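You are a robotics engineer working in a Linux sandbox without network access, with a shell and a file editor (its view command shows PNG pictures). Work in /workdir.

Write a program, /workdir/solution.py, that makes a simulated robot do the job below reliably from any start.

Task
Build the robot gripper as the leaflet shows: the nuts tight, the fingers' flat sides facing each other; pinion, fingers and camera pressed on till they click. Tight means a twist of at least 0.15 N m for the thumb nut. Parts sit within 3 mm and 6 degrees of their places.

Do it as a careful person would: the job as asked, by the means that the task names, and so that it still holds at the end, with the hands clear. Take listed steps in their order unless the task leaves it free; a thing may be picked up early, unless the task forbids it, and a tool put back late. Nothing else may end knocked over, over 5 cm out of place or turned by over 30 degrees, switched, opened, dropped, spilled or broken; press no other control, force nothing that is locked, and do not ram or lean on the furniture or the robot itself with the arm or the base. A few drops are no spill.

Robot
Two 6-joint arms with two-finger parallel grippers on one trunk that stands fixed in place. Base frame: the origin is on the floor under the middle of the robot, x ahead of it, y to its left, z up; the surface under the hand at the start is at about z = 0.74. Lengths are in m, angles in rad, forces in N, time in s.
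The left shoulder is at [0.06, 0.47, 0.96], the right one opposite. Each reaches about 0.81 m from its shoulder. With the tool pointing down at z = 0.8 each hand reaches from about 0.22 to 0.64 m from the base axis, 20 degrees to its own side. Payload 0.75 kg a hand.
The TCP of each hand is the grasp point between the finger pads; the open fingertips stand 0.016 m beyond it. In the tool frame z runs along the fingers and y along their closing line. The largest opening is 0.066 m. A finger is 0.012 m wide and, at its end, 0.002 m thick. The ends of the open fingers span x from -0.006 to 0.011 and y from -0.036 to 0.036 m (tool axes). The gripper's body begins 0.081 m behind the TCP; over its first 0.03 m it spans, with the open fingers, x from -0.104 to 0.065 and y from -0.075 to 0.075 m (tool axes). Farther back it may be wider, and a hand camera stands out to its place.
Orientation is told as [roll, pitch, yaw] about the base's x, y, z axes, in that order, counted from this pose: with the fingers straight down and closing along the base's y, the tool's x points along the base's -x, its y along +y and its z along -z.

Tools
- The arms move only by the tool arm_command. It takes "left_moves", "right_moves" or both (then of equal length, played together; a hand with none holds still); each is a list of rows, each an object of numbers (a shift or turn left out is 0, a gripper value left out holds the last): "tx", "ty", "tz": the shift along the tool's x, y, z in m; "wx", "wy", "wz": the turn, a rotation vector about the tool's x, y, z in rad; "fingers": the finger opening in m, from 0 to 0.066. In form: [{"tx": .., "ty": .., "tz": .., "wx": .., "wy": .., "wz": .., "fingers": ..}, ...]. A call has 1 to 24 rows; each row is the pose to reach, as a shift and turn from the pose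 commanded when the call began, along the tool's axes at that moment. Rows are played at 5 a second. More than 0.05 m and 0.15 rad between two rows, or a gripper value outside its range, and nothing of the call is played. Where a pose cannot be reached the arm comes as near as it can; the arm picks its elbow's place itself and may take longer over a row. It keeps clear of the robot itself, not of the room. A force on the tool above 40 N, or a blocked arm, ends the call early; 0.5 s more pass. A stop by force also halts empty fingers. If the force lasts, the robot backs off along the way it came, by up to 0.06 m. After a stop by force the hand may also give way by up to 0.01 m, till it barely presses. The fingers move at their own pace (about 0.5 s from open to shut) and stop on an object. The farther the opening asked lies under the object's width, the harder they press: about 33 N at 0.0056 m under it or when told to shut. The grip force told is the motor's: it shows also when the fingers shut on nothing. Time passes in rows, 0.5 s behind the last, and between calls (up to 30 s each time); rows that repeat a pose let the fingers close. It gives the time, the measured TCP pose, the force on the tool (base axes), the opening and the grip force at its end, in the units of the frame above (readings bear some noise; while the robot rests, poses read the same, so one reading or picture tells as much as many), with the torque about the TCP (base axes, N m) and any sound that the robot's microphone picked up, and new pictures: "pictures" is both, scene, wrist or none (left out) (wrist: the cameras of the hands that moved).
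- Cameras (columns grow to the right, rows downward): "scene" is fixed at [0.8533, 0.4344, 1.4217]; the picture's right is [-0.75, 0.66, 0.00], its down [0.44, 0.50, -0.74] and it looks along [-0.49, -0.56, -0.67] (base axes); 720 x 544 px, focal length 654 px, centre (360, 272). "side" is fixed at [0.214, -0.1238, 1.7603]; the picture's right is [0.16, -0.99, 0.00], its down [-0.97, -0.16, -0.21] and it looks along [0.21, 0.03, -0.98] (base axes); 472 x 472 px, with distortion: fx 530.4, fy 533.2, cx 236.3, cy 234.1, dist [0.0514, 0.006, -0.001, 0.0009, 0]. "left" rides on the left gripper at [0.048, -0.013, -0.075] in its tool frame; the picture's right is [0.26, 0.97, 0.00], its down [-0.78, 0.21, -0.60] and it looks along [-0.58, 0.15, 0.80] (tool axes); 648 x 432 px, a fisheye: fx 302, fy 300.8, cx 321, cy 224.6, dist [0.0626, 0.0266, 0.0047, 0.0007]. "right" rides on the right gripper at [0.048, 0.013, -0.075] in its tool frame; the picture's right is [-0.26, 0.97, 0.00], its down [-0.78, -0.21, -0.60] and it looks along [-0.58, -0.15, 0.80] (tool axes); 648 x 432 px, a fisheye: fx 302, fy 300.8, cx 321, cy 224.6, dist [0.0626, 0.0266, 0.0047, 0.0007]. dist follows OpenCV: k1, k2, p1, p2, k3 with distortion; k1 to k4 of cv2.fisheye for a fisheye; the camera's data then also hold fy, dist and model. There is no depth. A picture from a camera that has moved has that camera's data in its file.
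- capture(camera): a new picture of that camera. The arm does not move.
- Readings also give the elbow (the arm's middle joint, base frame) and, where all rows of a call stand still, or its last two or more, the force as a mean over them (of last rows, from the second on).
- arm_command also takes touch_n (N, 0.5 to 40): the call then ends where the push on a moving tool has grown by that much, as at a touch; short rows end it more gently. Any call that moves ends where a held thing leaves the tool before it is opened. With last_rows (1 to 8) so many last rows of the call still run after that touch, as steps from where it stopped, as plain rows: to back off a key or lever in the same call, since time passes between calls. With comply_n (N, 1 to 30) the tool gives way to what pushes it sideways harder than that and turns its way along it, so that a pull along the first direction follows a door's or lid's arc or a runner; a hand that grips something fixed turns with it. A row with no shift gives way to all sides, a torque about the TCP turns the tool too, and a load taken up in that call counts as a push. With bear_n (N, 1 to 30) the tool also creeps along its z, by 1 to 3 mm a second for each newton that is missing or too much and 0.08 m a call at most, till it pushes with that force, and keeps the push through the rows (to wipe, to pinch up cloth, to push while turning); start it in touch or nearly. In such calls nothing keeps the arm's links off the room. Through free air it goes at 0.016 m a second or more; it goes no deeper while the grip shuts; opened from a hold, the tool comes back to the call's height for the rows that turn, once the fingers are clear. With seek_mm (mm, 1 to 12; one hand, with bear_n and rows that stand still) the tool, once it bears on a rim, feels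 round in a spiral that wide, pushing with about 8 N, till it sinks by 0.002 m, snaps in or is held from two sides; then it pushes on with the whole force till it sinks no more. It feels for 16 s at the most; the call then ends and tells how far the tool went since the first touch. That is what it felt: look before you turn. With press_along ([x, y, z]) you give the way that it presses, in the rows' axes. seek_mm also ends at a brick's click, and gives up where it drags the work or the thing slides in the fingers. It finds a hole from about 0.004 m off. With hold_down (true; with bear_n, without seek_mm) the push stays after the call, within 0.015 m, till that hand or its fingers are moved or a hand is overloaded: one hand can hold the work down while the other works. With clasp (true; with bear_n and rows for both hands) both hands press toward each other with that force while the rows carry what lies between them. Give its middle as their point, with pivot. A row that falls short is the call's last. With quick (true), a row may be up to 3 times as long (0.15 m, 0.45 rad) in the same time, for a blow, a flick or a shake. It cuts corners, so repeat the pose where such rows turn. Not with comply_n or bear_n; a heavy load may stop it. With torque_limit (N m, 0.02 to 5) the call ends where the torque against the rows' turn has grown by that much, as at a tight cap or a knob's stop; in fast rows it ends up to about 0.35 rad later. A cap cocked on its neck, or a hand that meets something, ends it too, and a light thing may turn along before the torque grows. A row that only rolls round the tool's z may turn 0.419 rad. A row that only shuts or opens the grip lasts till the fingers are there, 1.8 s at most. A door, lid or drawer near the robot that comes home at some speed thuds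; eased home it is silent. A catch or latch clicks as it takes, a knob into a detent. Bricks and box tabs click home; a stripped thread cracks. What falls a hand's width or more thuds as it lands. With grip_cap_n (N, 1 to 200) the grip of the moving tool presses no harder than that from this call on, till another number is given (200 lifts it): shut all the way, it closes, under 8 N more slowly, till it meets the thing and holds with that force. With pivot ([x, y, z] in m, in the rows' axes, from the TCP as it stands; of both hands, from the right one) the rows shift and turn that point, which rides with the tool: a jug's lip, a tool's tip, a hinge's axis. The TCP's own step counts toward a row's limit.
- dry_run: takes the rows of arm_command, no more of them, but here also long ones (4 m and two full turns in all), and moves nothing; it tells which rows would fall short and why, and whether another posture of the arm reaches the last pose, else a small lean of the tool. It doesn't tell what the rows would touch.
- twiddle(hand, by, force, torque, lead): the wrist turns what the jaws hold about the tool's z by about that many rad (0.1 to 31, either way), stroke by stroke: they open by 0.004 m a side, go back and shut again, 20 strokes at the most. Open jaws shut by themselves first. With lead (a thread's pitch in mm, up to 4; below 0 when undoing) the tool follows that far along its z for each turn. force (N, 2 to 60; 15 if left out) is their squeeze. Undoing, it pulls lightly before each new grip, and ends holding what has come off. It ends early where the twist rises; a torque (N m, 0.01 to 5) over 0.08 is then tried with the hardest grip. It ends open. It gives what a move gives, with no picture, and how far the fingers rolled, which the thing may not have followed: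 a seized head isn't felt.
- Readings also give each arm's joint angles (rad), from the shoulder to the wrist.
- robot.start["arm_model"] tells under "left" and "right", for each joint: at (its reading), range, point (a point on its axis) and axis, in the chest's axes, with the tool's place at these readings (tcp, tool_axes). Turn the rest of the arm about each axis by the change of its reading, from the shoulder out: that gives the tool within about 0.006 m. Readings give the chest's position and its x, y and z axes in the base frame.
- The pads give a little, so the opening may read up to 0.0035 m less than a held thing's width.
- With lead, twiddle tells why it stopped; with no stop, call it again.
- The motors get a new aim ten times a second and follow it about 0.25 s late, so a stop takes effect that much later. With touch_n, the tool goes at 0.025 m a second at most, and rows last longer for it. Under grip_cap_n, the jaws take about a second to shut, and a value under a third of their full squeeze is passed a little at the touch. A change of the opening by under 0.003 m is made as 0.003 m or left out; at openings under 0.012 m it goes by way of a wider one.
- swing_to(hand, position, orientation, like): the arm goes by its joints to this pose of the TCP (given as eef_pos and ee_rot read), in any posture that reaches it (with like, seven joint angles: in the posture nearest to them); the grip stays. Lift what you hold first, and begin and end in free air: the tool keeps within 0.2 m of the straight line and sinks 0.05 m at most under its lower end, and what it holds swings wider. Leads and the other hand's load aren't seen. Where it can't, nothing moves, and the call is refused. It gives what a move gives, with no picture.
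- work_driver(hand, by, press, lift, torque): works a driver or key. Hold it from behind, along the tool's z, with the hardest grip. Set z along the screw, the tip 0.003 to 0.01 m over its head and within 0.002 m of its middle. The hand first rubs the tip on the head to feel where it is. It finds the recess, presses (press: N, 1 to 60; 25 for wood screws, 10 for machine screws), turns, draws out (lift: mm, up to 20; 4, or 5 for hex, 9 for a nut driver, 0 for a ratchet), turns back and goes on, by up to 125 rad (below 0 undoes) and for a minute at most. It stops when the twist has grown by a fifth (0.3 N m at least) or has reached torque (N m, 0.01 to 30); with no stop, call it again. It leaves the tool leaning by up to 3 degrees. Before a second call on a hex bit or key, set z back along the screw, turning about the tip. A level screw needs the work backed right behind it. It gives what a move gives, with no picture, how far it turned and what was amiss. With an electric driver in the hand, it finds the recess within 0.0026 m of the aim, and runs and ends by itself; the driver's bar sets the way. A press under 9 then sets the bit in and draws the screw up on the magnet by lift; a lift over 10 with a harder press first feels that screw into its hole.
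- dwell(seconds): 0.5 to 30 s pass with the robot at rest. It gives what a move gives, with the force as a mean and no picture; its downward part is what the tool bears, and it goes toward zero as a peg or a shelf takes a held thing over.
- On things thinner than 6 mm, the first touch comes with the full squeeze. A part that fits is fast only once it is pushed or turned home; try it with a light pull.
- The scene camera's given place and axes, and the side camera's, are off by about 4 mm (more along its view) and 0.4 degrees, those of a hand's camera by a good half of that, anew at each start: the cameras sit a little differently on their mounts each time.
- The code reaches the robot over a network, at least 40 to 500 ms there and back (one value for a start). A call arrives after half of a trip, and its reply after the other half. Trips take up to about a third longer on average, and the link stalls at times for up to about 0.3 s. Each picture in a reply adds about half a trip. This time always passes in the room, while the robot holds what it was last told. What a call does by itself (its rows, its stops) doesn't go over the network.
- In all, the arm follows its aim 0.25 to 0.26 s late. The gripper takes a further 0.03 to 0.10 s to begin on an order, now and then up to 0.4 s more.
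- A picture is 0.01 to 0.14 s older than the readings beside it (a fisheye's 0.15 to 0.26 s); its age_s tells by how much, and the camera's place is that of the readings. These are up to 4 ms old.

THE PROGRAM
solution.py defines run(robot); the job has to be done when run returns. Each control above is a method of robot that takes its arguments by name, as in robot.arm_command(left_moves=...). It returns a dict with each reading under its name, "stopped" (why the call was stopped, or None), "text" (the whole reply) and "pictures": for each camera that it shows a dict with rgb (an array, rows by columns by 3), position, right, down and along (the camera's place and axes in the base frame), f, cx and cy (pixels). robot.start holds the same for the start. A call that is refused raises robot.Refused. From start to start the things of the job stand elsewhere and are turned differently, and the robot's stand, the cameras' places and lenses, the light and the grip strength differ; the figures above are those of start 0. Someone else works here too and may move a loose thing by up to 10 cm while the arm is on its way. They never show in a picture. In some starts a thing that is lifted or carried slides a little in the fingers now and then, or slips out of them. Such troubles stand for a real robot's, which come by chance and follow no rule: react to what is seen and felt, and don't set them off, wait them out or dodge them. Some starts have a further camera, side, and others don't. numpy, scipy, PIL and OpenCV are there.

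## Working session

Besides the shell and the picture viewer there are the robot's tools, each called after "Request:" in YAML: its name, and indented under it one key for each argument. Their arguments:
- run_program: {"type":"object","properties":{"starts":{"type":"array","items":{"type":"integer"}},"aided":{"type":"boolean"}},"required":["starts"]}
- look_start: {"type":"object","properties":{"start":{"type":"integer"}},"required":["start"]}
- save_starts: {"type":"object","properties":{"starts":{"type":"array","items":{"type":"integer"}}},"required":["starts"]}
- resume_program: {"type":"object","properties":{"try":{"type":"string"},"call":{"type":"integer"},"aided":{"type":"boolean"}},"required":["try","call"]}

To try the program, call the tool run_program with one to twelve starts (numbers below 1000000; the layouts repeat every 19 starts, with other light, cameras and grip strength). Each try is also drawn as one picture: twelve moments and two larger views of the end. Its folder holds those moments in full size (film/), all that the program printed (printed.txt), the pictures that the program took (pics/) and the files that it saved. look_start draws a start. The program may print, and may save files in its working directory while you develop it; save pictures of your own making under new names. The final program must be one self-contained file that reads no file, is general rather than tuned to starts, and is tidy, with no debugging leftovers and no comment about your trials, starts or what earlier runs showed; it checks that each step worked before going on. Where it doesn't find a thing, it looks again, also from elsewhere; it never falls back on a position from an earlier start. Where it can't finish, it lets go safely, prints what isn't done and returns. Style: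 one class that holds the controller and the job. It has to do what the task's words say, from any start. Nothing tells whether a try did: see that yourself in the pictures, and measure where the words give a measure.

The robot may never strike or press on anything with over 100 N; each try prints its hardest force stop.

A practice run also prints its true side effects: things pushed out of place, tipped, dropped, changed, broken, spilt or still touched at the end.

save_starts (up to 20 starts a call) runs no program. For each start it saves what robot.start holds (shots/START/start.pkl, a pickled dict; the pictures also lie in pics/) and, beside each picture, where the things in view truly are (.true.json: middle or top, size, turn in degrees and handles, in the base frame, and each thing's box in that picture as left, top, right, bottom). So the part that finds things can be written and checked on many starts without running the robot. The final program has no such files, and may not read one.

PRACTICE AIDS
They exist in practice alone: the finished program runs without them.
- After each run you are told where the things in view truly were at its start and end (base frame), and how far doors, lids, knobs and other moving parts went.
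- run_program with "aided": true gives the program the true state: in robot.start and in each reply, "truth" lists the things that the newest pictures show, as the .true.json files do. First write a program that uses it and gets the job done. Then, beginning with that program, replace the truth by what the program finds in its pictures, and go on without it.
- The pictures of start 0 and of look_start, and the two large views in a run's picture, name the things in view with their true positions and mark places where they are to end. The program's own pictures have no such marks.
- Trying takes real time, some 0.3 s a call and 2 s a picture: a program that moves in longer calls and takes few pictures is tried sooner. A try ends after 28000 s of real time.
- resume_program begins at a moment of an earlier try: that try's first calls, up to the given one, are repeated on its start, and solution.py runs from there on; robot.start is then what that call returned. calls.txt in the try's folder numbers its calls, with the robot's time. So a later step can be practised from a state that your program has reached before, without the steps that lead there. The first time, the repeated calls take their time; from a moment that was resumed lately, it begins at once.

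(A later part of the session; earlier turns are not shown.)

```bash
cd /workdir; cat src/f_find.py src/g_plan.py
```

```text
from e_core import *


class Finder(Core):

    # ------------------------------------------------------------ finding the loose parts

    def known_things(self, without=None):
        return self.obstacles(without) + [(self.fixtures[2], self.base)]

    def blots(self, view, colour):
        """Blots of a colour that nothing known explains: a point behind each one's middle, its radius and its area."""
        mask = likeness(view.image[::2, ::2] * view.gain, colour) > 0.2
        cells = np.argwhere(mask)
        eye, ways = view.camera[:3, 3], rays(view.lens, cells[:, ::-1] * 2.0) @ view.camera[:3, :3].T
        lengths = (self.base[2, 3] - eye[2]) / np.minimum(ways[:, 2], -0.05)
        ground = eye + ways * lengths[:, None]
        local = move(inverse(self.base), ground)[:, :2]
        keep = (lengths < 0.45) & ((local > WORK_LOW) & (local < WORK_HIGH + (0.01, 0))).all(1)
        keep &= in_picture(view, move(inverse(view.camera), ground))[1]
        for shape, M in [(shape, view.camera @ N) for shape, N, _ in view.covers] + self.known_things():
            back = inverse(M)
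            keep[keep] = ~blocked(shape, move(back, eye), move(back, ground[keep]), -1.5 * MM)
        mask[tuple(cells[~keep].T)] = False
        count, labels = cv2.connectedComponents(cv2.morphologyEx(mask.astype(np.uint8), cv2.MORPH_OPEN, np.ones((2, 2))))
        found = []
        for label in range(1, count):
            own = labels[tuple(cells.T)] == label
            if own.any():
                way, length = unit(ways[own].max(0) + ways[own].min(0)), lengths[own].mean()
                found.append(Rec(view=view, point=eye + way * length, area=own.sum() * (2 * length / view.lens.f[0]) ** 2,
                                 radius=np.linalg.norm(ways[own] - way, axis=1).max() * length, cost=length / -way[2]))
        return found

    def on_ray(self, kind, R, eye, point):
        """The pose of a part, turned by R, that rests on the table with its middle on a ray."""
        shape, floor = kind.shape, self.base[2, 3]
        for _ in range(2):
            height = floor + (R @ shape.middle)[2] - (shape.corners @ R[2]).min()
            middle = eye + (point - eye) * (height - eye[2]) / (point - eye)[2]
            over_rails = (np.abs(move(inverse(self.base), middle) - self.fixtures[0].middle)[:2] < 0.04).all()
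            floor = self.floor_under(middle) + RAIL_TOP * (over_rails and kind.name == 'keeper')
        return laid(shape, R, middle[:2], floor)

    def near_mat_edge(self, kind, M):
        local = move(inverse(self.base) @ M, kind.shape.corners)[:, :2]
        return (np.r_[local.min(0) - MAT_LOW, MAT_HIGH - local.max(0)] < 0.004).any()

    def rate(self, view, kind, found, others):
        """How surely a fit shows the part: by the blot that it fills and by the edges that it explains."""
        seen = contrast(view, view.camera, kind.shape, found.pose, kind.colour, others)
        edges = 0.4 + (found.support - 0.4) * found.count / kind.edge_count
        upright = (kind.alike[:, :3, 2] @ found.pose[2, :3]).max() > 0.95
        return (0.3 * seen.inside - 0.3 * seen.outside + 0.6 * edges) * min(1, 0.3 + seen.seen) + 0.03 * upright

    def identify(self, view, kind, point, slack, ups, others, most=6):
        """The poses, best first, in which a part may lie near a point with one of these directions up."""
        shape, eye, size = kind.shape, view.camera[:3, 3], 40 if kind.shape.radius < 0.03 else 56
        poses = [self.on_ray(kind, R, eye, point) for R in postures(kind, ups, 12 * int(1.5 + shape.radius / 0.018))]
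        half = 1.25 * shape.radius
        patch = make_patch(view, view.camera, move(poses[0], shape.middle), half + slack, int(size * (1 + slack / half)), others)
        matches, tried = match_outlines(patch, kind.colour, shape, poses, size), []
        upright = [match for match in matches if match[1][2, 2] > 0.95]
        reverse = [match for match in upright if match[1][:2, 0] @ upright[0][1][:2, 0] < -0.5]
        for _, M, way in upright[:1] + reverse[:1] + matches:
            rivals = [other for other, _ in tried if np.abs(other[2, :3] - M[2, :3]).max() < 0.01]
            if len(tried) < most and len(rivals) < 2 and all(unlike(kind, M, other) > 0.5 for other, _ in tried):
                tried.append((M, way))
        found = []
        for M, way in tried:
            M = self.on_ray(kind, M[:3, :3], eye, move(M, shape.middle) + way)
            loose = ups is kind.leans or self.near_mat_edge(kind, M)
            spread = (0.006, 0.006, 0.006, 0.12, 0.12, 0.2) if loose else (0.004, 0.004, 0.0015, 0.02, 0.02, 0.2)
            found.append(self.refit(view, kind, M, spread, others))
        return sorted(found, key=lambda item: -item.score)

    def refit(self, view, kind, M, spread, others):
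        wide = 3.0 + 0.002 * view.lens.f[0] / np.linalg.norm(M[:3, 3] - view.camera[:3, 3])
        found = fit([(kind.shape, np.eye(4))], M, [(view, view.camera)], spread, (wide, 4, 3, 3, 2, 1.5, 1, 1), kind.colour, others)
        return Rec(kind=kind, pose=found.pose, score=self.rate(view, kind, found, others), support=found.support,
                   eye=view.camera[:3, 3], step=None, failures=0, shunned=[])

    def take_stock(self, views):
        """Add the loose parts that these views show and that are not known yet."""
        for kind in sorted(self.kit.values(), key=lambda kind: -kind.shape.radius):
            sides = np.sort(kind.shape.high - kind.shape.low)
            usual, doubtful = 0.8 * sides[2] * np.mean(sides[:2]), []
            blots = [blot for view in views for blot in self.blots(view, kind.colour) if 0.2 < blot.area / usual < 4]
            for blot in sorted(blots, key=lambda blot: blot.cost + 0.2 * abs(np.log(blot.area / usual)))[:8 + 4 * kind.count]:
                known = self.known_things()
                explained = any(blocked(shape, move(inverse(M), blot.view.camera[:3, 3]), move(inverse(M), blot.point[None]))[0]
                                for shape, M in known if shape is kind.shape)
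                if self.lacking(kind) and not explained:
                    slack = max(0.008, blot.radius - 0.5 * kind.shape.radius)
                    part = self.identify(blot.view, kind, blot.point, slack, kind.rests, known, 4)[0]
                    self.note('blot', blot, part)
                    if part.score > 0.82:
                        self.admit(part)
                    elif part.score > 0.4:
                        doubtful.append(part)
            for part in sorted(doubtful, key=lambda part: self.doubt(part) - part.score):
                self.admit(part)

    def doubt(self, part):
        """How often a close look found no such part at this place."""
        middle = move(part.pose, part.kind.shape.middle)
        return sum(kind is part.kind and np.linalg.norm(middle - point) < 0.02 for kind, point in self.decoys)

    def lacking(self, kind):
        return kind.count - sum(part.kind is kind for part in self.parts)

    def admit(self, part):
        """Take a part on the list, unless all of its kind are there or something else fills its place."""
        shape = part.kind.shape
        before_leaflet = move(inverse(self.base) @ part.pose, shape.middle)[0] < LEAFLET_FOOT - 0.002
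        if self.lacking(part.kind) and before_leaflet and all(
                distance_between(shape, part.pose, other, M) > -3 * MM
                and np.linalg.norm(move(part.pose, shape.middle) - move(M, other.middle)) > 0.012
                for other, M in self.obstacles() if other is not self.fixtures[0]):
            self.parts.append(part)

    def survey_poses(self, low, high):
        """Few tool poses, each with its arm, from which the hand cameras see all of a rectangle on the table."""
        xs, ys = (np.linspace(a + 0.02, b - 0.02, int((b - a) / 0.025)) for a, b in zip(low, high))
        cells = move(self.base, np.stack([*np.meshgrid(xs, ys), np.zeros((len(ys), len(xs)))], -1).reshape(-1, 3))
        round_ = np.array([(0.025, 0, 0), (-0.025, 0, 0), (0, 0.025, 0), (0, -0.025, 0), (0, 0, 0.03)])
        options = []
        for arm in self.arms:
            for target in cells[self.rng.permutation(len(cells))[:40]]:
                for cost, tool in self.viewpoints(arm, target, 0.26, (-0.3, 0, 1), (-0.35, 0, 0.35))[:24:4]:
                    if cost < 1 and tool[1, 3] * arm.side > -0.12 and self.clearance(arm, tool, WIDEST, []) > 0.019:
                        seen = Rec(image=np.empty((*arm.picture_size, 0)), lens=arm.lens)
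                        points = move(inverse(tool @ arm.mount), cells[:, None] + round_)
                        free = in_picture(seen, points)[1].all(1)
                        ways = cells - (tool @ arm.mount)[:3, 3]
                        free &= (np.linalg.norm(ways, axis=1) < 0.36) & (unit(ways)[:, 2] < -0.65)
                        for N in jaw_poses(WIDEST):
                            back = inverse(N) @ arm.mount
                            free[free] = ~blocked(JAW, back[:3, 3], move(back, points[free].reshape(-1, 3))).reshape(-1, 5).any(1)
                        options.append((free, cost, arm, tool))
        unseen, chosen = np.ones(len(cells), bool), []
        while options and len(chosen) < 12:
            free, _, arm, tool = max(options, key=lambda o: (o[0] & unseen).sum() * (1 - 0.3 * o[1]))
            if (free & unseen).sum() < 3:
                break
            unseen &= ~free
            chosen.append((arm, tool))
        return sorted(chosen, key=lambda item: (item[0].parked, item[0].side, -abs(item[1][1, 3])))

    def survey(self):
        """Look over the whole work area and find the loose parts anew."""
        views = [self.look_from(arm, tool, fingers=WIDEST) for arm, tool in self.survey_poses(WORK_LOW, WORK_HIGH)]
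        self.parts = [part for part in self.parts if part.step]
        self.note('survey', views)
        self.take_stock(views)

    def close_view(self, part, earlier):
        """Look at a part from near by, if possible from another side than in some earlier views."""
        shape, choices = part.kind.shape, []
        target = move(part.pose, shape.middle)
        for arm, distance in itertools.product(self.arms, (0.15, 0.18, 0.22)):
            for cost, M in self.viewpoints(arm, target, distance + 0.6 * shape.radius, (-0.42, 0, 1), (0, 0.25, 0.5))[:40]:
                way = unit(target - (M @ arm.mount)[:3, 3])
                novelty = min([np.linalg.norm(way - unit(target - view.camera[:3, 3])) for view in earlier], default=0)
                choices.append((cost + 5 * distance + 0.3 * arm.parked + 2 * (way[2] + 0.8) ** 2 - 2 * min(novelty, 0.8), arm, M))
        for _, arm, M in sorted(choices, key=lambda choice: choice[0]):
            eye = (M @ arm.mount)[:3, 3]
            if self.is_roomy(arm, M) and not any(blocked(other, move(inverse(N), eye), move(inverse(N), target[None]), -0.005)[0]
                                                 for other, N in self.obstacles(part) if other is not self.fixtures[0]):
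                return self.look_from(arm, M, fingers=WIDEST)
        raise Trouble(f'there is no view of the {part.kind.name}')

    def inspect(self, part):
        """Make sure of a loose part's pose by close views; tells whether the part is there."""
        kind, views, guesses, others = part.kind, [], [], self.obstacles(part)
        for _ in range(3):
            view, point = self.close_view(part, views), move(part.pose, kind.shape.middle)
            found = self.identify(view, kind, point, 0.01 + 0.3 * kind.shape.radius, kind.rests, others)
            if 0.35 < found[0].score < 0.85:
                point = move(found[0].pose, kind.shape.middle)
                found = sorted(found + self.identify(view, kind, point, 0.3 * kind.shape.radius, kind.leans, others),
                               key=lambda guess: -guess.score)
            if found[0].score < 0.4 and not views:
                return False
            spread = (0.004, 0.004, 0.004, 0.06, 0.06, 0.06)
            guesses = [seen + [self.refit(view, kind, seen[0].pose, spread, others)] for seen in guesses[:3]]
            guesses += [[guess] + [self.refit(old, kind, guess.pose, spread, others) for old in views] for guess in found[:3]]
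            views.append(view)
            guesses.sort(key=lambda seen: -sum(guess.score for guess in seen))
            scores = [np.mean([guess.score for guess in seen]) for seen in guesses]
            part.pose, part.score = self.merged(guesses[0]), scores[0]
            rival = max([score for score, seen in zip(scores, guesses) if unlike(kind, seen[0].pose, part.pose) > 0.5], default=0)
            self.note('inspect', view, part, rival)
            plain = part.pose[2, 2] > 0.95 and not self.near_mat_edge(kind, part.pose)
            if (plain or len(views) > 1) and part.score > 0.7 and part.score > rival + 0.04:
                break
        if part.score > 0.55 and kind.name == 'pad':
            self.find_open_end(part, views)
        return part.score > 0.55

    def find_open_end(self, pad, views):
        """Turn a pad's pose end for end if its hole, a dark patch in one end face, is at the other end."""
        shape, evidence = pad.kind.shape, 0
        inner, rim = (np.stack([*np.meshgrid(np.linspace(-x, x, 7), ys), np.zeros((2, 7))], -1) * MM
                      for x, ys in ((4, (-0.8, 0.8)), (7, (-4.2, 4.2))))
        for k in range(6):
            if k >= len(views):
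                if abs(evidence) > 0.4:
                    break
                views.append(self.close_view(pad, views))
            view = views[k]
            M = inverse(view.camera) @ self.refit(view, pad.kind, pad.pose, np.repeat([0.003, 0.05], 3), self.obstacles(pad)).pose
            facing = unit(inverse(M)[:3, 3] - shape.middle)[2]
            end = UP * (shape.high if facing > 0 else shape.low)
            a, b = (sample(view.image, project(view.lens, move(M, points + end))).mean() + 4 for points in (inner, rim))
            evidence += np.clip(np.log(a / b) / 0.09 + 1, -1.5, 1) * np.sign(facing) * max(0, abs(facing) - 0.15)
        self.note('open end', pad, evidence, len(views))
        if evidence < 0:
            pad.pose = pad.pose @ pad.kind.looks_alike[-1]

    def merged(self, seen):
        """One pose from several sightings, each of them sure across its line of sight and less so along it."""
        kind, best = seen[0].kind, max(seen, key=lambda guess: guess.score)
        R, total, pull = best.pose[:3, :3], np.zeros((3, 3)), np.zeros(3)
        for guess in seen:
            middle = move(guess.pose, kind.shape.middle)
            way = unit(middle - guess.eye)
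            weight = (np.eye(3) - 0.92 * np.outer(way, way)) * np.exp(10 * (guess.score - best.score))
            total, pull = total + weight, pull + weight @ middle
        ups = np.array([N[:3, :3] @ up for up in kind.rests for N in kind.alike])
        up = R @ ups[np.argmax(ups @ R[2])]
        if up[2] > 0.998 and not kind.round:
            R = turn_onto(up, UP) @ R
        M = pose(R, np.linalg.solve(total, pull) - R @ kind.shape.middle)
        points = move(M, kind.shape.points)
        gap = (points[:, 2] - self.floor_under(points)).min()
        way = unit(move(M, kind.shape.middle) - best.eye)
        return shift(-way * gap / way[2]) @ M if abs(gap) < 0.004 and not self.near_mat_edge(kind, M) else M
from f_find import *


class Planner(Finder):

    # ------------------------------------------------------------ choosing grips

    def fits(self, kind, M, grip, width, things, gap):
        """Whether the hand has room to hold a part at M by a grip and to come and go, opened by a gap each side."""
        tool, opening = M @ grip, min(WIDEST, width + 2 * gap)
        return all(self.clearance(None, tool @ shift((0, 0, -back)), opening, things, False, kind.dip) > least
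                   for back, least in ((0, 0.25 * gap), (0.02, 1.5 * MM)))

    def posture_costs(self, kind, M, chosen, rise):
        """For each arm, the costs of the chosen grips on a part at M, which also has to rise by some height."""
        tools = M @ grips_of(kind).poses[chosen]
        tilt = np.arccos(np.clip(-tools[:, 2, 2], -1, 1))
        costs = []
        for arm in self.arms:
            q, high = backward(arm.shoulder, tools), backward(arm.shoulder, shift((0, 0, rise)) @ tools)
            costs.append(np.maximum(strain(arm, q), strain(arm, high)) + 0.8 * tilt ** 2 + 3 * tools[:, 2, 1] ** 2)
        return np.array(costs)

    def clear_of_floor(self, kind, M, floor):
        """Which grips keep the hand above a floor."""
        grips = grips_of(kind)
        rows = (M @ grips.poses)[:, 2]
        jaws = (rows[:, :3] @ (JAW.corners * (1, 0, 1)).T - np.abs(rows[:, 1:2]) * (
            JAW.corners[:, 1] + grips.widths[:, None] / 2 + 0.004)).min(1)
        return np.minimum(jaws - MM, (rows[:, :3] @ PALM.corners.T).min(1) - 0.006) + rows[:, 3] > floor - kind.dip

    def free_spots(self, part):
        """Roomy places on the mat where a part can be put down: for either arm and for both."""
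        xs, ys = np.arange(MAT_LOW[0] + 0.02, MAT_HIGH[0] - 0.02, 0.01), np.arange(MAT_LOW[1] + 0.02, MAT_HIGH[1] - 0.01, 0.01)
        local = np.stack([*np.meshgrid(xs, ys), np.zeros((len(ys), len(xs)))], -1).reshape(-1, 3)
        spots, room = move(self.base, local), 0.02 + np.minimum(local[:, :2] - MAT_LOW, MAT_HIGH - local[:, :2]).min(1)
        for shape, M in self.obstacles(part) + [(self.fixtures[2], self.base)]:
            points = move(M, shape.points[::5])
            apart = np.linalg.norm(spots[:, None, :2] - points[:, :2], axis=-1)
            room = np.minimum(room, (apart + 0.02 * (shape is self.fixtures[2])).min(1))
        room = np.minimum(room - part.kind.shape.radius, 0.045)
        far = np.array([np.linalg.norm((spots - arm.shoulder)[:, :2], axis=1) for arm in self.arms])
        chosen = []
        for awkward in (*np.abs(far - 0.42), np.maximum(0, far.max(0) - 0.5), np.maximum(0, far.max(0) - 0.5)):
            merit = room - 0.1 * awkward - sum(np.linalg.norm(spots - spot, axis=1) < 0.06 for spot in chosen)
            chosen.append(spots[np.argmax(merit)])
        return chosen

    def plan(self, part, goals, rise):
        """The next move toward one of some goal poses: arm, grip, and where to put the part, if need be on the mat."""
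        kind, grips, things = part.kind, grips_of(part.kind), self.obstacles(part)
        count = len(grips.costs)

        def node(M, floor, rise, gap, final=False):
            chosen = np.flatnonzero(self.clear_of_floor(kind, M, floor))
            costs = np.full((2, count), np.inf, np.float32)
            costs[:, chosen] = self.posture_costs(kind, M, chosen, rise) + (self.seating_costs(kind, M, chosen) if final else 0)
            return Rec(pose=M, costs=costs, gap=gap, final=final)

        verdicts = {}

        def roomy(place, g):
            key = (np.round(place.pose @ grips.poses[g], 4) + 0.0).tobytes()
            if key not in verdicts:
                verdicts[key] = self.fits(kind, place.pose, grips.poses[g], grips.widths[g], things, place.gap)
            return verdicts[key]

        def sift(place, enough):
            """Strike out the grips that have no room, from the cheapest on."""
            for g in np.argsort(place.costs.min(0))[:np.isfinite(place.costs.min(0)).sum()]:
                if enough <= 0 or not roomy(place, g):
                    place.costs[:, g] = np.inf
                else:
                    enough -= 1

        start = node(part.pose, self.base[2, 3] - MAT_THICKNESS, 0.02, 0.004)
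        sift(start, 400)
        for arm, g in part.shunned:
            start.costs[int(arm is self.arms[1])] += 0.7 * np.exp(-(np.abs(grips.poses - grips.poses[g]).max((1, 2)) / 0.3) ** 2)
        places = [node(M, self.base[2, 3], rise, 0.001, True) for M in goals]
        for place in places:
            sift(place, 400)
        direct = min((start.costs + place.costs + grips.costs).min() for place in places)
        if direct > REGRIP:
            for spot, R in itertools.product(self.free_spots(part), postures(kind, kind.stands, 12)):
                places.append(node(laid(kind.shape, R, spot[:2], self.base[2, 3]), self.base[2, 3], 0.02, 0.004))
        costs, finals = np.array([place.costs for place in places]), np.array([place.final for place in places])
        for _ in range(300):
            to_go = np.where(finals, 0, np.inf).astype(np.float32)
            for _ in range(4):
                holding = (costs + to_go[:, None, None]).min(0) + grips.costs
                to_go = np.where(finals, 0, (costs + holding).min((1, 2)) + REGRIP).astype(np.float32)
            total = start.costs + holding
            if not np.isfinite(total.min()):
                break
            k, g = np.unravel_index(np.argmin(total), total.shape)
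            i = np.argmin(costs[:, k, g] + to_go)
            after = g if finals[i] else np.argmin((costs[i] + holding).min(0))
            crowded = [h for h in (g, after) if not roomy(places[i], h)]
            if not crowded:
                self.note('plan', total.min(), direct)
                return Rec(arm=self.arms[k], index=g, grip=grips.poses[g], width=grips.widths[g],
                           place=places[i].pose, final=finals[i])
            for h in crowded:
                costs[i][:, np.abs(grips.poses - grips.poses[h]).max((1, 2)) < 0.14] = np.inf
        raise Trouble(f'no grip takes the {kind.name} to its place')

    def seating_costs(self, kind, M, chosen):
        """What grips cost on top when a part is to be fitted with them: best is an upright hand on a bent arm."""
        tools = M @ grips_of(kind).poses[chosen]
        slant = kind.upright * np.arccos(np.clip(-tools[:, 2, 2], -1, 1)) ** 2 + 20 * tools[:, 2, 1] ** 2
        return np.array([slant + 3 * strain(arm, backward(arm.shoulder, tools)) for arm in self.arms])
```

```bash
cd /workdir; cat src/h_hand.py src/i_fit.py
```

```text
from g_plan import *


class Handler(Planner):

    # ------------------------------------------------------------ taking and putting down

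    def come_down(self, arm, tool):
        """Move in along the fingers to a pose, and once more with a correction if the hand ends too far off."""
        goal = tool
        for _ in range(3):
            near = goal @ shift((0, 0, -0.007))
            self.follow(arm, self.straight(arm, arm.tool, near, 0.012) + self.straight(arm, near, goal, 0.0025))
            error = move(arm.tool, PADS) - move(tool, PADS)
            self.note('down', arm, tool)
            if not 1.5 * MM < np.linalg.norm(error) < 6 * MM:
                break
            goal = shift(-0.8 * error) @ goal
        return np.linalg.norm(error) < 4 * MM

    def grasp(self, part, plan):
        """Check the part from just above, close on it, lift it and see how it sits in the fingers."""
        arm, kind, things = self.use(plan.arm), part.kind, self.obstacles(part)
        gap = next((gap for gap in (0.012, 0.008) if self.fits(kind, part.pose, plan.grip, plan.width, things, gap)), 0.004)
        opening = min(WIDEST, plan.width + 2 * gap)
        view = self.look_from(arm, part.pose @ plan.grip @ shift((0, 0, -0.035)), fingers=opening)
        seen = self.refit(view, kind, part.pose, (0.003, 0.003, 0.001, 0.03, 0.03, 0.001 if kind.round else 0.08), things)
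        self.note('hover', view, seen, part)
        part.shunned.append((arm, plan.index))
        if seen.score < 0.45:
            raise Trouble(f'the {kind.name} is not where it was seen')
        part.pose = seen.pose
        if not self.come_down(arm, part.pose @ plan.grip):
            raise Trouble(f'the hand met something beside the {kind.name}')
        self.work_fingers(arm, 0)
        self.note('shut', arm, part.pose @ plan.grip, plan)
        if not -0.0055 < arm.opening - plan.width < 0.003:
            self.work_fingers(arm, opening)
            raise Trouble(f'the fingers did not close on the {kind.name} as they should')
        hold = inverse(arm.tool) @ part.pose
        point = move(hold @ plan.grip, PADS)
        hold = nudged(hold, np.r_[0, -point[1], 0, turn_vector(turn_onto((hold @ plan.grip)[:3, 1], Y))], point)
        arm.load = Rec(kind=kind, part=part, hold=hold, grip=plan.grip, width=plan.width, support=0.65)
        self.parts = [other for other in self.parts if other is not part]
        self.glide(arm, self.raised(arm, arm.tool, 0.035), rest=1, pictures='wrist')
        self.check_hold(arm, self.hand_view(arm))

    def check_hold(self, arm, view):
        """Measure how the part sits in the fingers; it may have slid or turned between them."""
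        load, shape = arm.load, arm.load.kind.shape
        others = [(other, inverse(view.tool) @ M) for other, M in self.obstacles()]
        bodies, sights, spread = [(shape, np.eye(4))], [(view, arm.mount)], (0.002, 0.0003, 0.001, 0.01, 0.03, 0.01)
        found = fit(bodies, load.hold, sights, spread, (4, 3, 2, 1.5, 1, 1), None, others)
        if found.support < 0.8 * load.support:
            for x, z, a in itertools.product((0, -0.003, 0.003), (0, 0.003), (0, -0.12, 0.12, -0.3, 0.3)):
                guess = nudged(load.hold, np.array([x, 0, z, 0, a, 0]), PADS)
                other = fit(bodies, guess, sights, np.multiply(spread, 2), (7, 5, 3, 2, 1.5, 1, 1), None, others)
                if other.support > found.support + 0.03:
                    found = other
        self.note('hold', view, arm, found)
        load.hold, load.support = found.pose, found.support
        if found.support < 0.25 or angle_of(load.hold @ load.grip) > 0.45:
            raise Trouble(f'the {load.kind.name} sits badly in the fingers')

    def put_down(self, arm, place):
        """Set the held part on the mat and leave it."""
        load = arm.load
        self.travel(arm, shift((0, 0, 0.015)) @ place @ inverse(load.hold), rest=1, pictures='wrist')
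        if load.support > 0.25:
            self.check_hold(arm, self.hand_view(arm))
        self.glide(arm, shift((0, 0, -MM)) @ place @ inverse(load.hold), 0.003)
        self.let_go(arm, 0.004)

    def stow(self, arm):
        """Put the held part on a free spot of the mat, as nearly as it is held as it can rest."""
        load, kind, things, options = arm.load, arm.load.kind, self.obstacles(), []
        R = (arm.tool @ load.hold)[:3, :3]
        up = max((R @ N[:3, :3] @ up for up in kind.rests for N in kind.alike), key=lambda up: up[2])
        for spot, a, rise in itertools.product(self.free_spots(load.part), np.arange(24) * np.pi / 12, (0, 0.004, 0.012)):
            place = laid(kind.shape, rot_z(a) @ turn_onto(up, UP) @ R, spot[:2], self.base[2, 3] + rise)
            tool = place @ inverse(load.hold)
            options.append((min(strain(arm, backward(arm.shoulder, tool)), 99) + 300 * rise, place, tool))
        options.sort(key=lambda option: option[0])
        load.support = 0
        self.put_down(arm, next((place for _, place, tool in options if self.clearance(
            arm, tool, min(WIDEST, arm.opening + 0.01), things, False) > 0), options[0][1]))

    def let_go(self, arm, gap):
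        load, opening = arm.load, max(arm.opening, arm.load.width)
        load.part.pose, arm.load = arm.tool @ load.hold, None
        self.parts.append(load.part)
        self.work_fingers(arm, min(WIDEST, opening + 2 * gap))
        self.glide(arm, arm.tool @ shift((0, 0, -0.03)))

    def pick_part(self, step):
        """A loose part for a step, just seen from near by."""
        kind = self.kit[step.name]
        for surveys in range(4):
            loose = [part for part in self.parts if part.kind is kind and not part.step]
            if any(part.failures < 3 for part in loose) or loose and surveys:
                part = min(loose, key=lambda part: part.failures + np.linalg.norm((part.pose - self.base @ step.place)[:3, 3]))
                if self.inspect(part):
                    return part
                self.decoys.append((kind, move(part.pose, kind.shape.middle)))
            self.survey()
        raise Trouble(f'no {kind.name} was found')

    def fetch(self, step):
        """Bring a part into a hand that can fit it; gives that arm and the part's goal in the base's axes."""
        part, kind = self.pick_part(step), self.kit[step.name]
        part.failures += 1
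        for _ in range(6):
            plan = self.plan(part, shift(UP * kind.drop) @ self.base @ step.place @ kind.alike, step.depth + 0.01)
            self.note('move', part, plan)
            self.grasp(part, plan)
            if plan.final:
                return plan.arm, inverse(self.base) @ shift(-UP * kind.drop) @ plan.place
            self.put_down(plan.arm, plan.place)
            part.shunned = []
            if not self.inspect(part):
                break
        raise Trouble(f'the {kind.name} could not be brought to hand')
from h_hand import *


class Fitter(Handler):

    # ------------------------------------------------------------ watching the work

    def fitted(self, slider):
        return [(part.kind.shape, part.place) for part in self.parts if part.step and part.step.slider == slider]

    def held(self, view, base):
        """What the hand of a view holds, with its pose in the base's axes."""
        load = view.arm.load
        return [(load.kind.shape, inverse(base) @ view.tool @ load.hold)] if load else []

    def sight_assembly(self, view, guess):
        """The pose of the base by a picture of it and of the parts that are fixed on it."""
        others = [(shape, guess @ N) for shape, N in self.held(view, guess) + self.fitted(-1) + self.fitted(1)]
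        bodies, sights = [(self.base_shape, np.eye(4))] + self.fitted(0), [(view, view.camera)]
        found = fit(bodies, guess, sights, np.repeat([0.002, 0.01], 3), (5, 4, 3, 2, 1.5, 1, 1), None, others)
        if found.support < 0.45:
            for start in [self.base] + [shift(0.003 * way) @ guess for way in (X, -X, Y, -Y, UP)]:
                other = fit(bodies, start, sights, np.repeat([0.003, 0.03], 3), (7, 5, 3, 2, 1.5, 1, 1), None, others)
                found = max(found, other, key=lambda item: item.support)
        self.note('assembly', view, found, guess)
        return found.pose

    def sight_slider(self, view, base, slider, tries=(0,)):
        """How a rack, with what is on it, is displaced from its place; tries are further shifts to search at."""
        group = [part for part in self.parts if part.step and part.step.slider == slider]
        others = [(self.base_shape, np.eye(4))] + self.fitted(0) + self.fitted(-slider) + self.held(view, base)
        bodies, sights = [(part.kind.shape, part.goal) for part in group], [(view, inverse(base) @ view.camera)]
        known, spread = group[0].place @ inverse(group[0].goal), (0.0004, 0.003, 0.0004, 0.004, 0.008, 0.01)
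        found = max((fit(bodies, shift(Y * y) @ known, sights, spread, (4, 3, 2, 1.5, 1, 1), None, others) for y in tries),
                    key=lambda item: item.support - 5 * abs(item.pose[1, 3] - known[1, 3]))
        self.note('slider', view, base, slider, found, bodies)
        if found.support < 0.3:
            return known
        self.set_slider(slider, move(found.pose, group[0].goal[:3, 3])[1] - group[0].goal[1, 3])
        return found.pose

    def set_slider(self, slider, y):
        for part in self.parts:
            if part.step and part.step.slider == slider:
                part.place = shift(Y * y) @ part.goal
                part.pose = self.base @ part.place

    def observe(self, arm, job, tries=(0,)):
        """From the last picture: how far the held part is from its goal, in the base's axes."""
        view = self.hand_view(arm)
        self.check_hold(arm, view)
        job.base = self.sight_assembly(view, job.base)
        if job.step.slider and self.fitted(job.step.slider):
            entry = job.place[:3, 3] + UP * job.step.depth
            job.goal = shift((move(self.sight_slider(view, job.base, job.step.slider, tries), entry) - entry) * (1, 1, 0)) @ job.place
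        return self.misplacement(arm, job)

    def misplacement(self, arm, job):
        at = inverse(job.base) @ arm.tool @ arm.load.hold
        return np.r_[at[:3, 3] - job.goal[:3, 3], turn_vector(at[:3, :3] @ job.goal[:3, :3].T)]

    # ------------------------------------------------------------ fitting a part

    def joints_for(self, arm, job, offset):
        """The joint angles that put the held part at an offset from its goal, by what was learnt so far."""
        M = shift(offset) @ job.goal
        return backward(arm.shoulder, self.base @ nudged(M, job.bias, M[:3, 3]) @ inverse(arm.load.hold))

    def push(self, arm, force):
        """The lead of the joints that makes the hand press its part down with a force."""
        return -force * jacobian(arm.shoulder, arm.q, (arm.tool @ arm.load.hold)[:3, 3])[2] / STIFFNESS

    def land(self, arm, job, aside, high, low, in_air=False):
        """Hop to one height over the goal and come down to another, each joint always from the same side; learn from it."""
        top, end = (self.joints_for(arm, job, np.r_[aside, height]) for height in (high, low))
        (sag, friction), level = leads(arm, end), np.array([1, 0, 0, 1, 0, 1])
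        drag = friction * np.where(level, 1, np.sign(end - top))
        rise = backward(arm.shoulder, shift((0, 0, max(0, high - self.misplacement(arm, job)[2]))) @ arm.tool)
        aims = [rise + sag - drag * (1 - level)] * 2 + [top + sag - drag * (1 + level)]
        n = int((high - low) / 0.002) + 1
        aims += [top + (end - top) * k / n + sag + drag * (1 - 3 * level * max(0, 1 - k / 3)) for k in range(1, n + 1)]
        meant, hold = shift(np.r_[aside, low]) @ job.goal, arm.load.hold
        self.drive(arm, aims + aims[-1:], pictures='wrist')
        off = self.observe(arm, job)
        at = inverse(job.base) @ arm.tool @ hold
        error = np.r_[(at - meant)[:3, 3] * (1, 1, in_air), turn_vector(at[:3, :3] @ meant[:3, :3].T)]
        limit = np.repeat([0.008, 0.06], 3)
        job.bias = np.clip(job.bias - error * max(0.35, 0.8 / (1 + job.landings / 2)), -limit, limit)
        job.landings += 1
        self.note('try', job, off, arm, aside)
        return off

    def approach(self, arm, job):
        """Bring the held part just over its goal."""
        depth, at_goal = job.step.depth, self.base @ job.goal @ inverse(arm.load.hold)
        self.travel(arm, shift((0, 0, depth + 0.015)) @ at_goal, rest=1, pictures='wrist')
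        self.observe(arm, job, np.arange(-5, 6) * 0.002)
        if not np.isfinite(strain(arm, self.joints_for(arm, job, UP * depth))):
            raise Trouble(f'the {job.step.name} cannot reach its place as it is held')
        self.land(arm, job, (0, 0), depth + 0.013, depth + 0.005, True)

    def likely_spots(self, job):
        """Where to try next, beside where the goal is seen: the likeliest spot that the misses so far leave."""
        steps = np.linspace(-2.5, 2.5, 21) * MM
        grid = np.stack(np.meshgrid(steps, steps), -1)
        chance = np.exp(-0.5 * (grid ** 2).sum(-1) / (0.7 * MM) ** 2)
        while True:
            for miss in job.misses:
                chance *= 1 - 0.7 * np.exp(-0.5 * ((grid - miss) ** 2).sum(-1) / (0.45 * MM) ** 2)
            job.misses = []
            yield grid.reshape(-1, 2)[cv2.GaussianBlur(chance, (0, 0), 2).argmax()]

    def engage(self, arm, job):
        """Set the part down on its place again and again till it goes in, and let it sink; gives the height left."""
        depth = job.step.depth
        for aside in itertools.islice(self.likely_spots(job), 30):
            off = self.land(arm, job, aside, depth + 0.007, depth - 0.005)
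            if off[2] < depth - 0.0022:
                left = self.sink(arm, job, off[2])
                if left < off[2] - 0.003 or left < job.kind.drop + 0.003:
                    return left
            job.misses.append(off[:2])
        raise Trouble(f'the {job.step.name} does not go on')

    def sink(self, arm, job, height):
        """Lower a part that has gone in till it meets something; gives the height left."""
        start, whole = arm.tool, height - job.kind.drop + (0 if job.kind.drop else 0.003)
        stages = max(1, int(np.ceil(whole / 0.007)))
        for k in range(stages):
            a, b = (shift(-UP * max(whole, 0) * i / stages) @ start for i in (k, k + 1))
            self.follow(arm, self.straight(arm, a, b, 0.002), rest=1)
            if arm.tool[2, 3] - b[2, 3] > 0.0045:
                break
        self.note('sink', job, arm, height - start[2, 3] + arm.tool[2, 3])
        return height - start[2, 3] + arm.tool[2, 3]

    def press(self, arm, job):
        """Press the part home, harder stage by stage till it clicks if it is one that does."""
        start, lead = arm.tool, self.lag(arm) - leads(arm, arm.q)[0]
        for force in job.kind.forces:
            if job.kind.clicks and 'snap' in self.sounds:
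                break
            q = backward(arm.shoulder, shift(UP * (arm.tool - start)[2, 3]) @ start)
            before, lead = lead, self.push(arm, force)
            stopped = self.send(arm, [q + leads(arm, q)[0] + before + (lead - before) * share for share in (0.4, 0.7, 1, 1)])
            self.note('press', job, arm, force, (arm.tool - start)[2, 3])
            if stopped:
                break
        self.relax(arm, pictures='wrist')
        off = self.observe(arm, job)
        self.note('home', job, off, arm)
        return 'snap' in self.sounds if job.kind.clicks else off[2] < job.kind.drop + 0.0035

    def line_up(self, arm, job):
        """Slide the held part, with its rack, along the track to its place."""
        for _ in range(4):
            y = (inverse(job.base) @ arm.tool @ arm.load.hold - job.place)[1, 3]
            self.set_slider(job.step.slider, y)
            self.note('line', y)
            if abs(y) < 0.9 * MM:
                break
            self.glide(arm, shift(-y * job.base[:3, 1]) @ arm.tool, 0.0012, rest=1, pictures='wrist')
            self.set_slider(job.step.slider, y + (inverse(job.base) @ arm.tool @ arm.load.hold - job.place)[1, 3] - y)
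            self.observe(arm, job)

    def fit_part(self, step):
        arm, goal = self.fetch(step)
        job = Rec(step=step, kind=arm.load.kind, base=self.base, place=goal, goal=goal, bias=np.zeros(6), landings=0, misses=[])
        self.note('fetched', step, arm, job)
        self.finish_part(arm, job)

    def finish_part(self, arm, job):
        step, self.sounds = job.step, ''
        if step.name == 'nut':
            return self.start_nut(arm, job)
        self.approach(arm, job)
        for _ in range(3):
            self.engage(arm, job)
            if self.press(arm, job):
                break
        else:
            raise Trouble(f'the {step.name} does not go home')
        if step.slider:
            self.line_up(arm, job)
        self.leave(arm, job)
        self.glide(arm, self.raised(arm, arm.tool, 0.02), fingers=WIDEST, rest=1, pictures='wrist')
        self.check_part(self.hand_view(arm), step.part, job.base)

    def leave(self, arm, job):
        """Let go of a part that is on its place."""
        part, y = arm.load.part, (inverse(job.base) @ arm.tool @ arm.load.hold - job.place)[1, 3]
        part.step, job.step.part, part.goal = job.step, part, job.place
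        part.place = shift(Y * y * abs(job.step.slider)) @ job.place
        gap = next((gap for gap in (0.005, 0.003) if self.clearance(
            arm, arm.tool, min(WIDEST, arm.load.width + 2 * gap), self.obstacles(), False) > MM), 0.002)
        try:
            self.let_go(arm, gap)
        finally:
            part.pose = self.base @ part.place

    def check_part(self, view, part, base):
        """How far a fitted part is from its place, by a picture."""
        base = self.sight_assembly(view, base)
        others = [(self.base_shape, np.eye(4))] + [(p.kind.shape, p.place) for p in self.parts if p.step and p is not part]
        found = fit([(part.kind.shape, np.eye(4))], part.place, [(view, inverse(base) @ view.camera)], np.repeat([0.002, 0.03], 3),
                    (5, 4, 3, 2, 1.5, 1, 1), None, others)
        self.note('placed', view, part, found, base)
        return found
```

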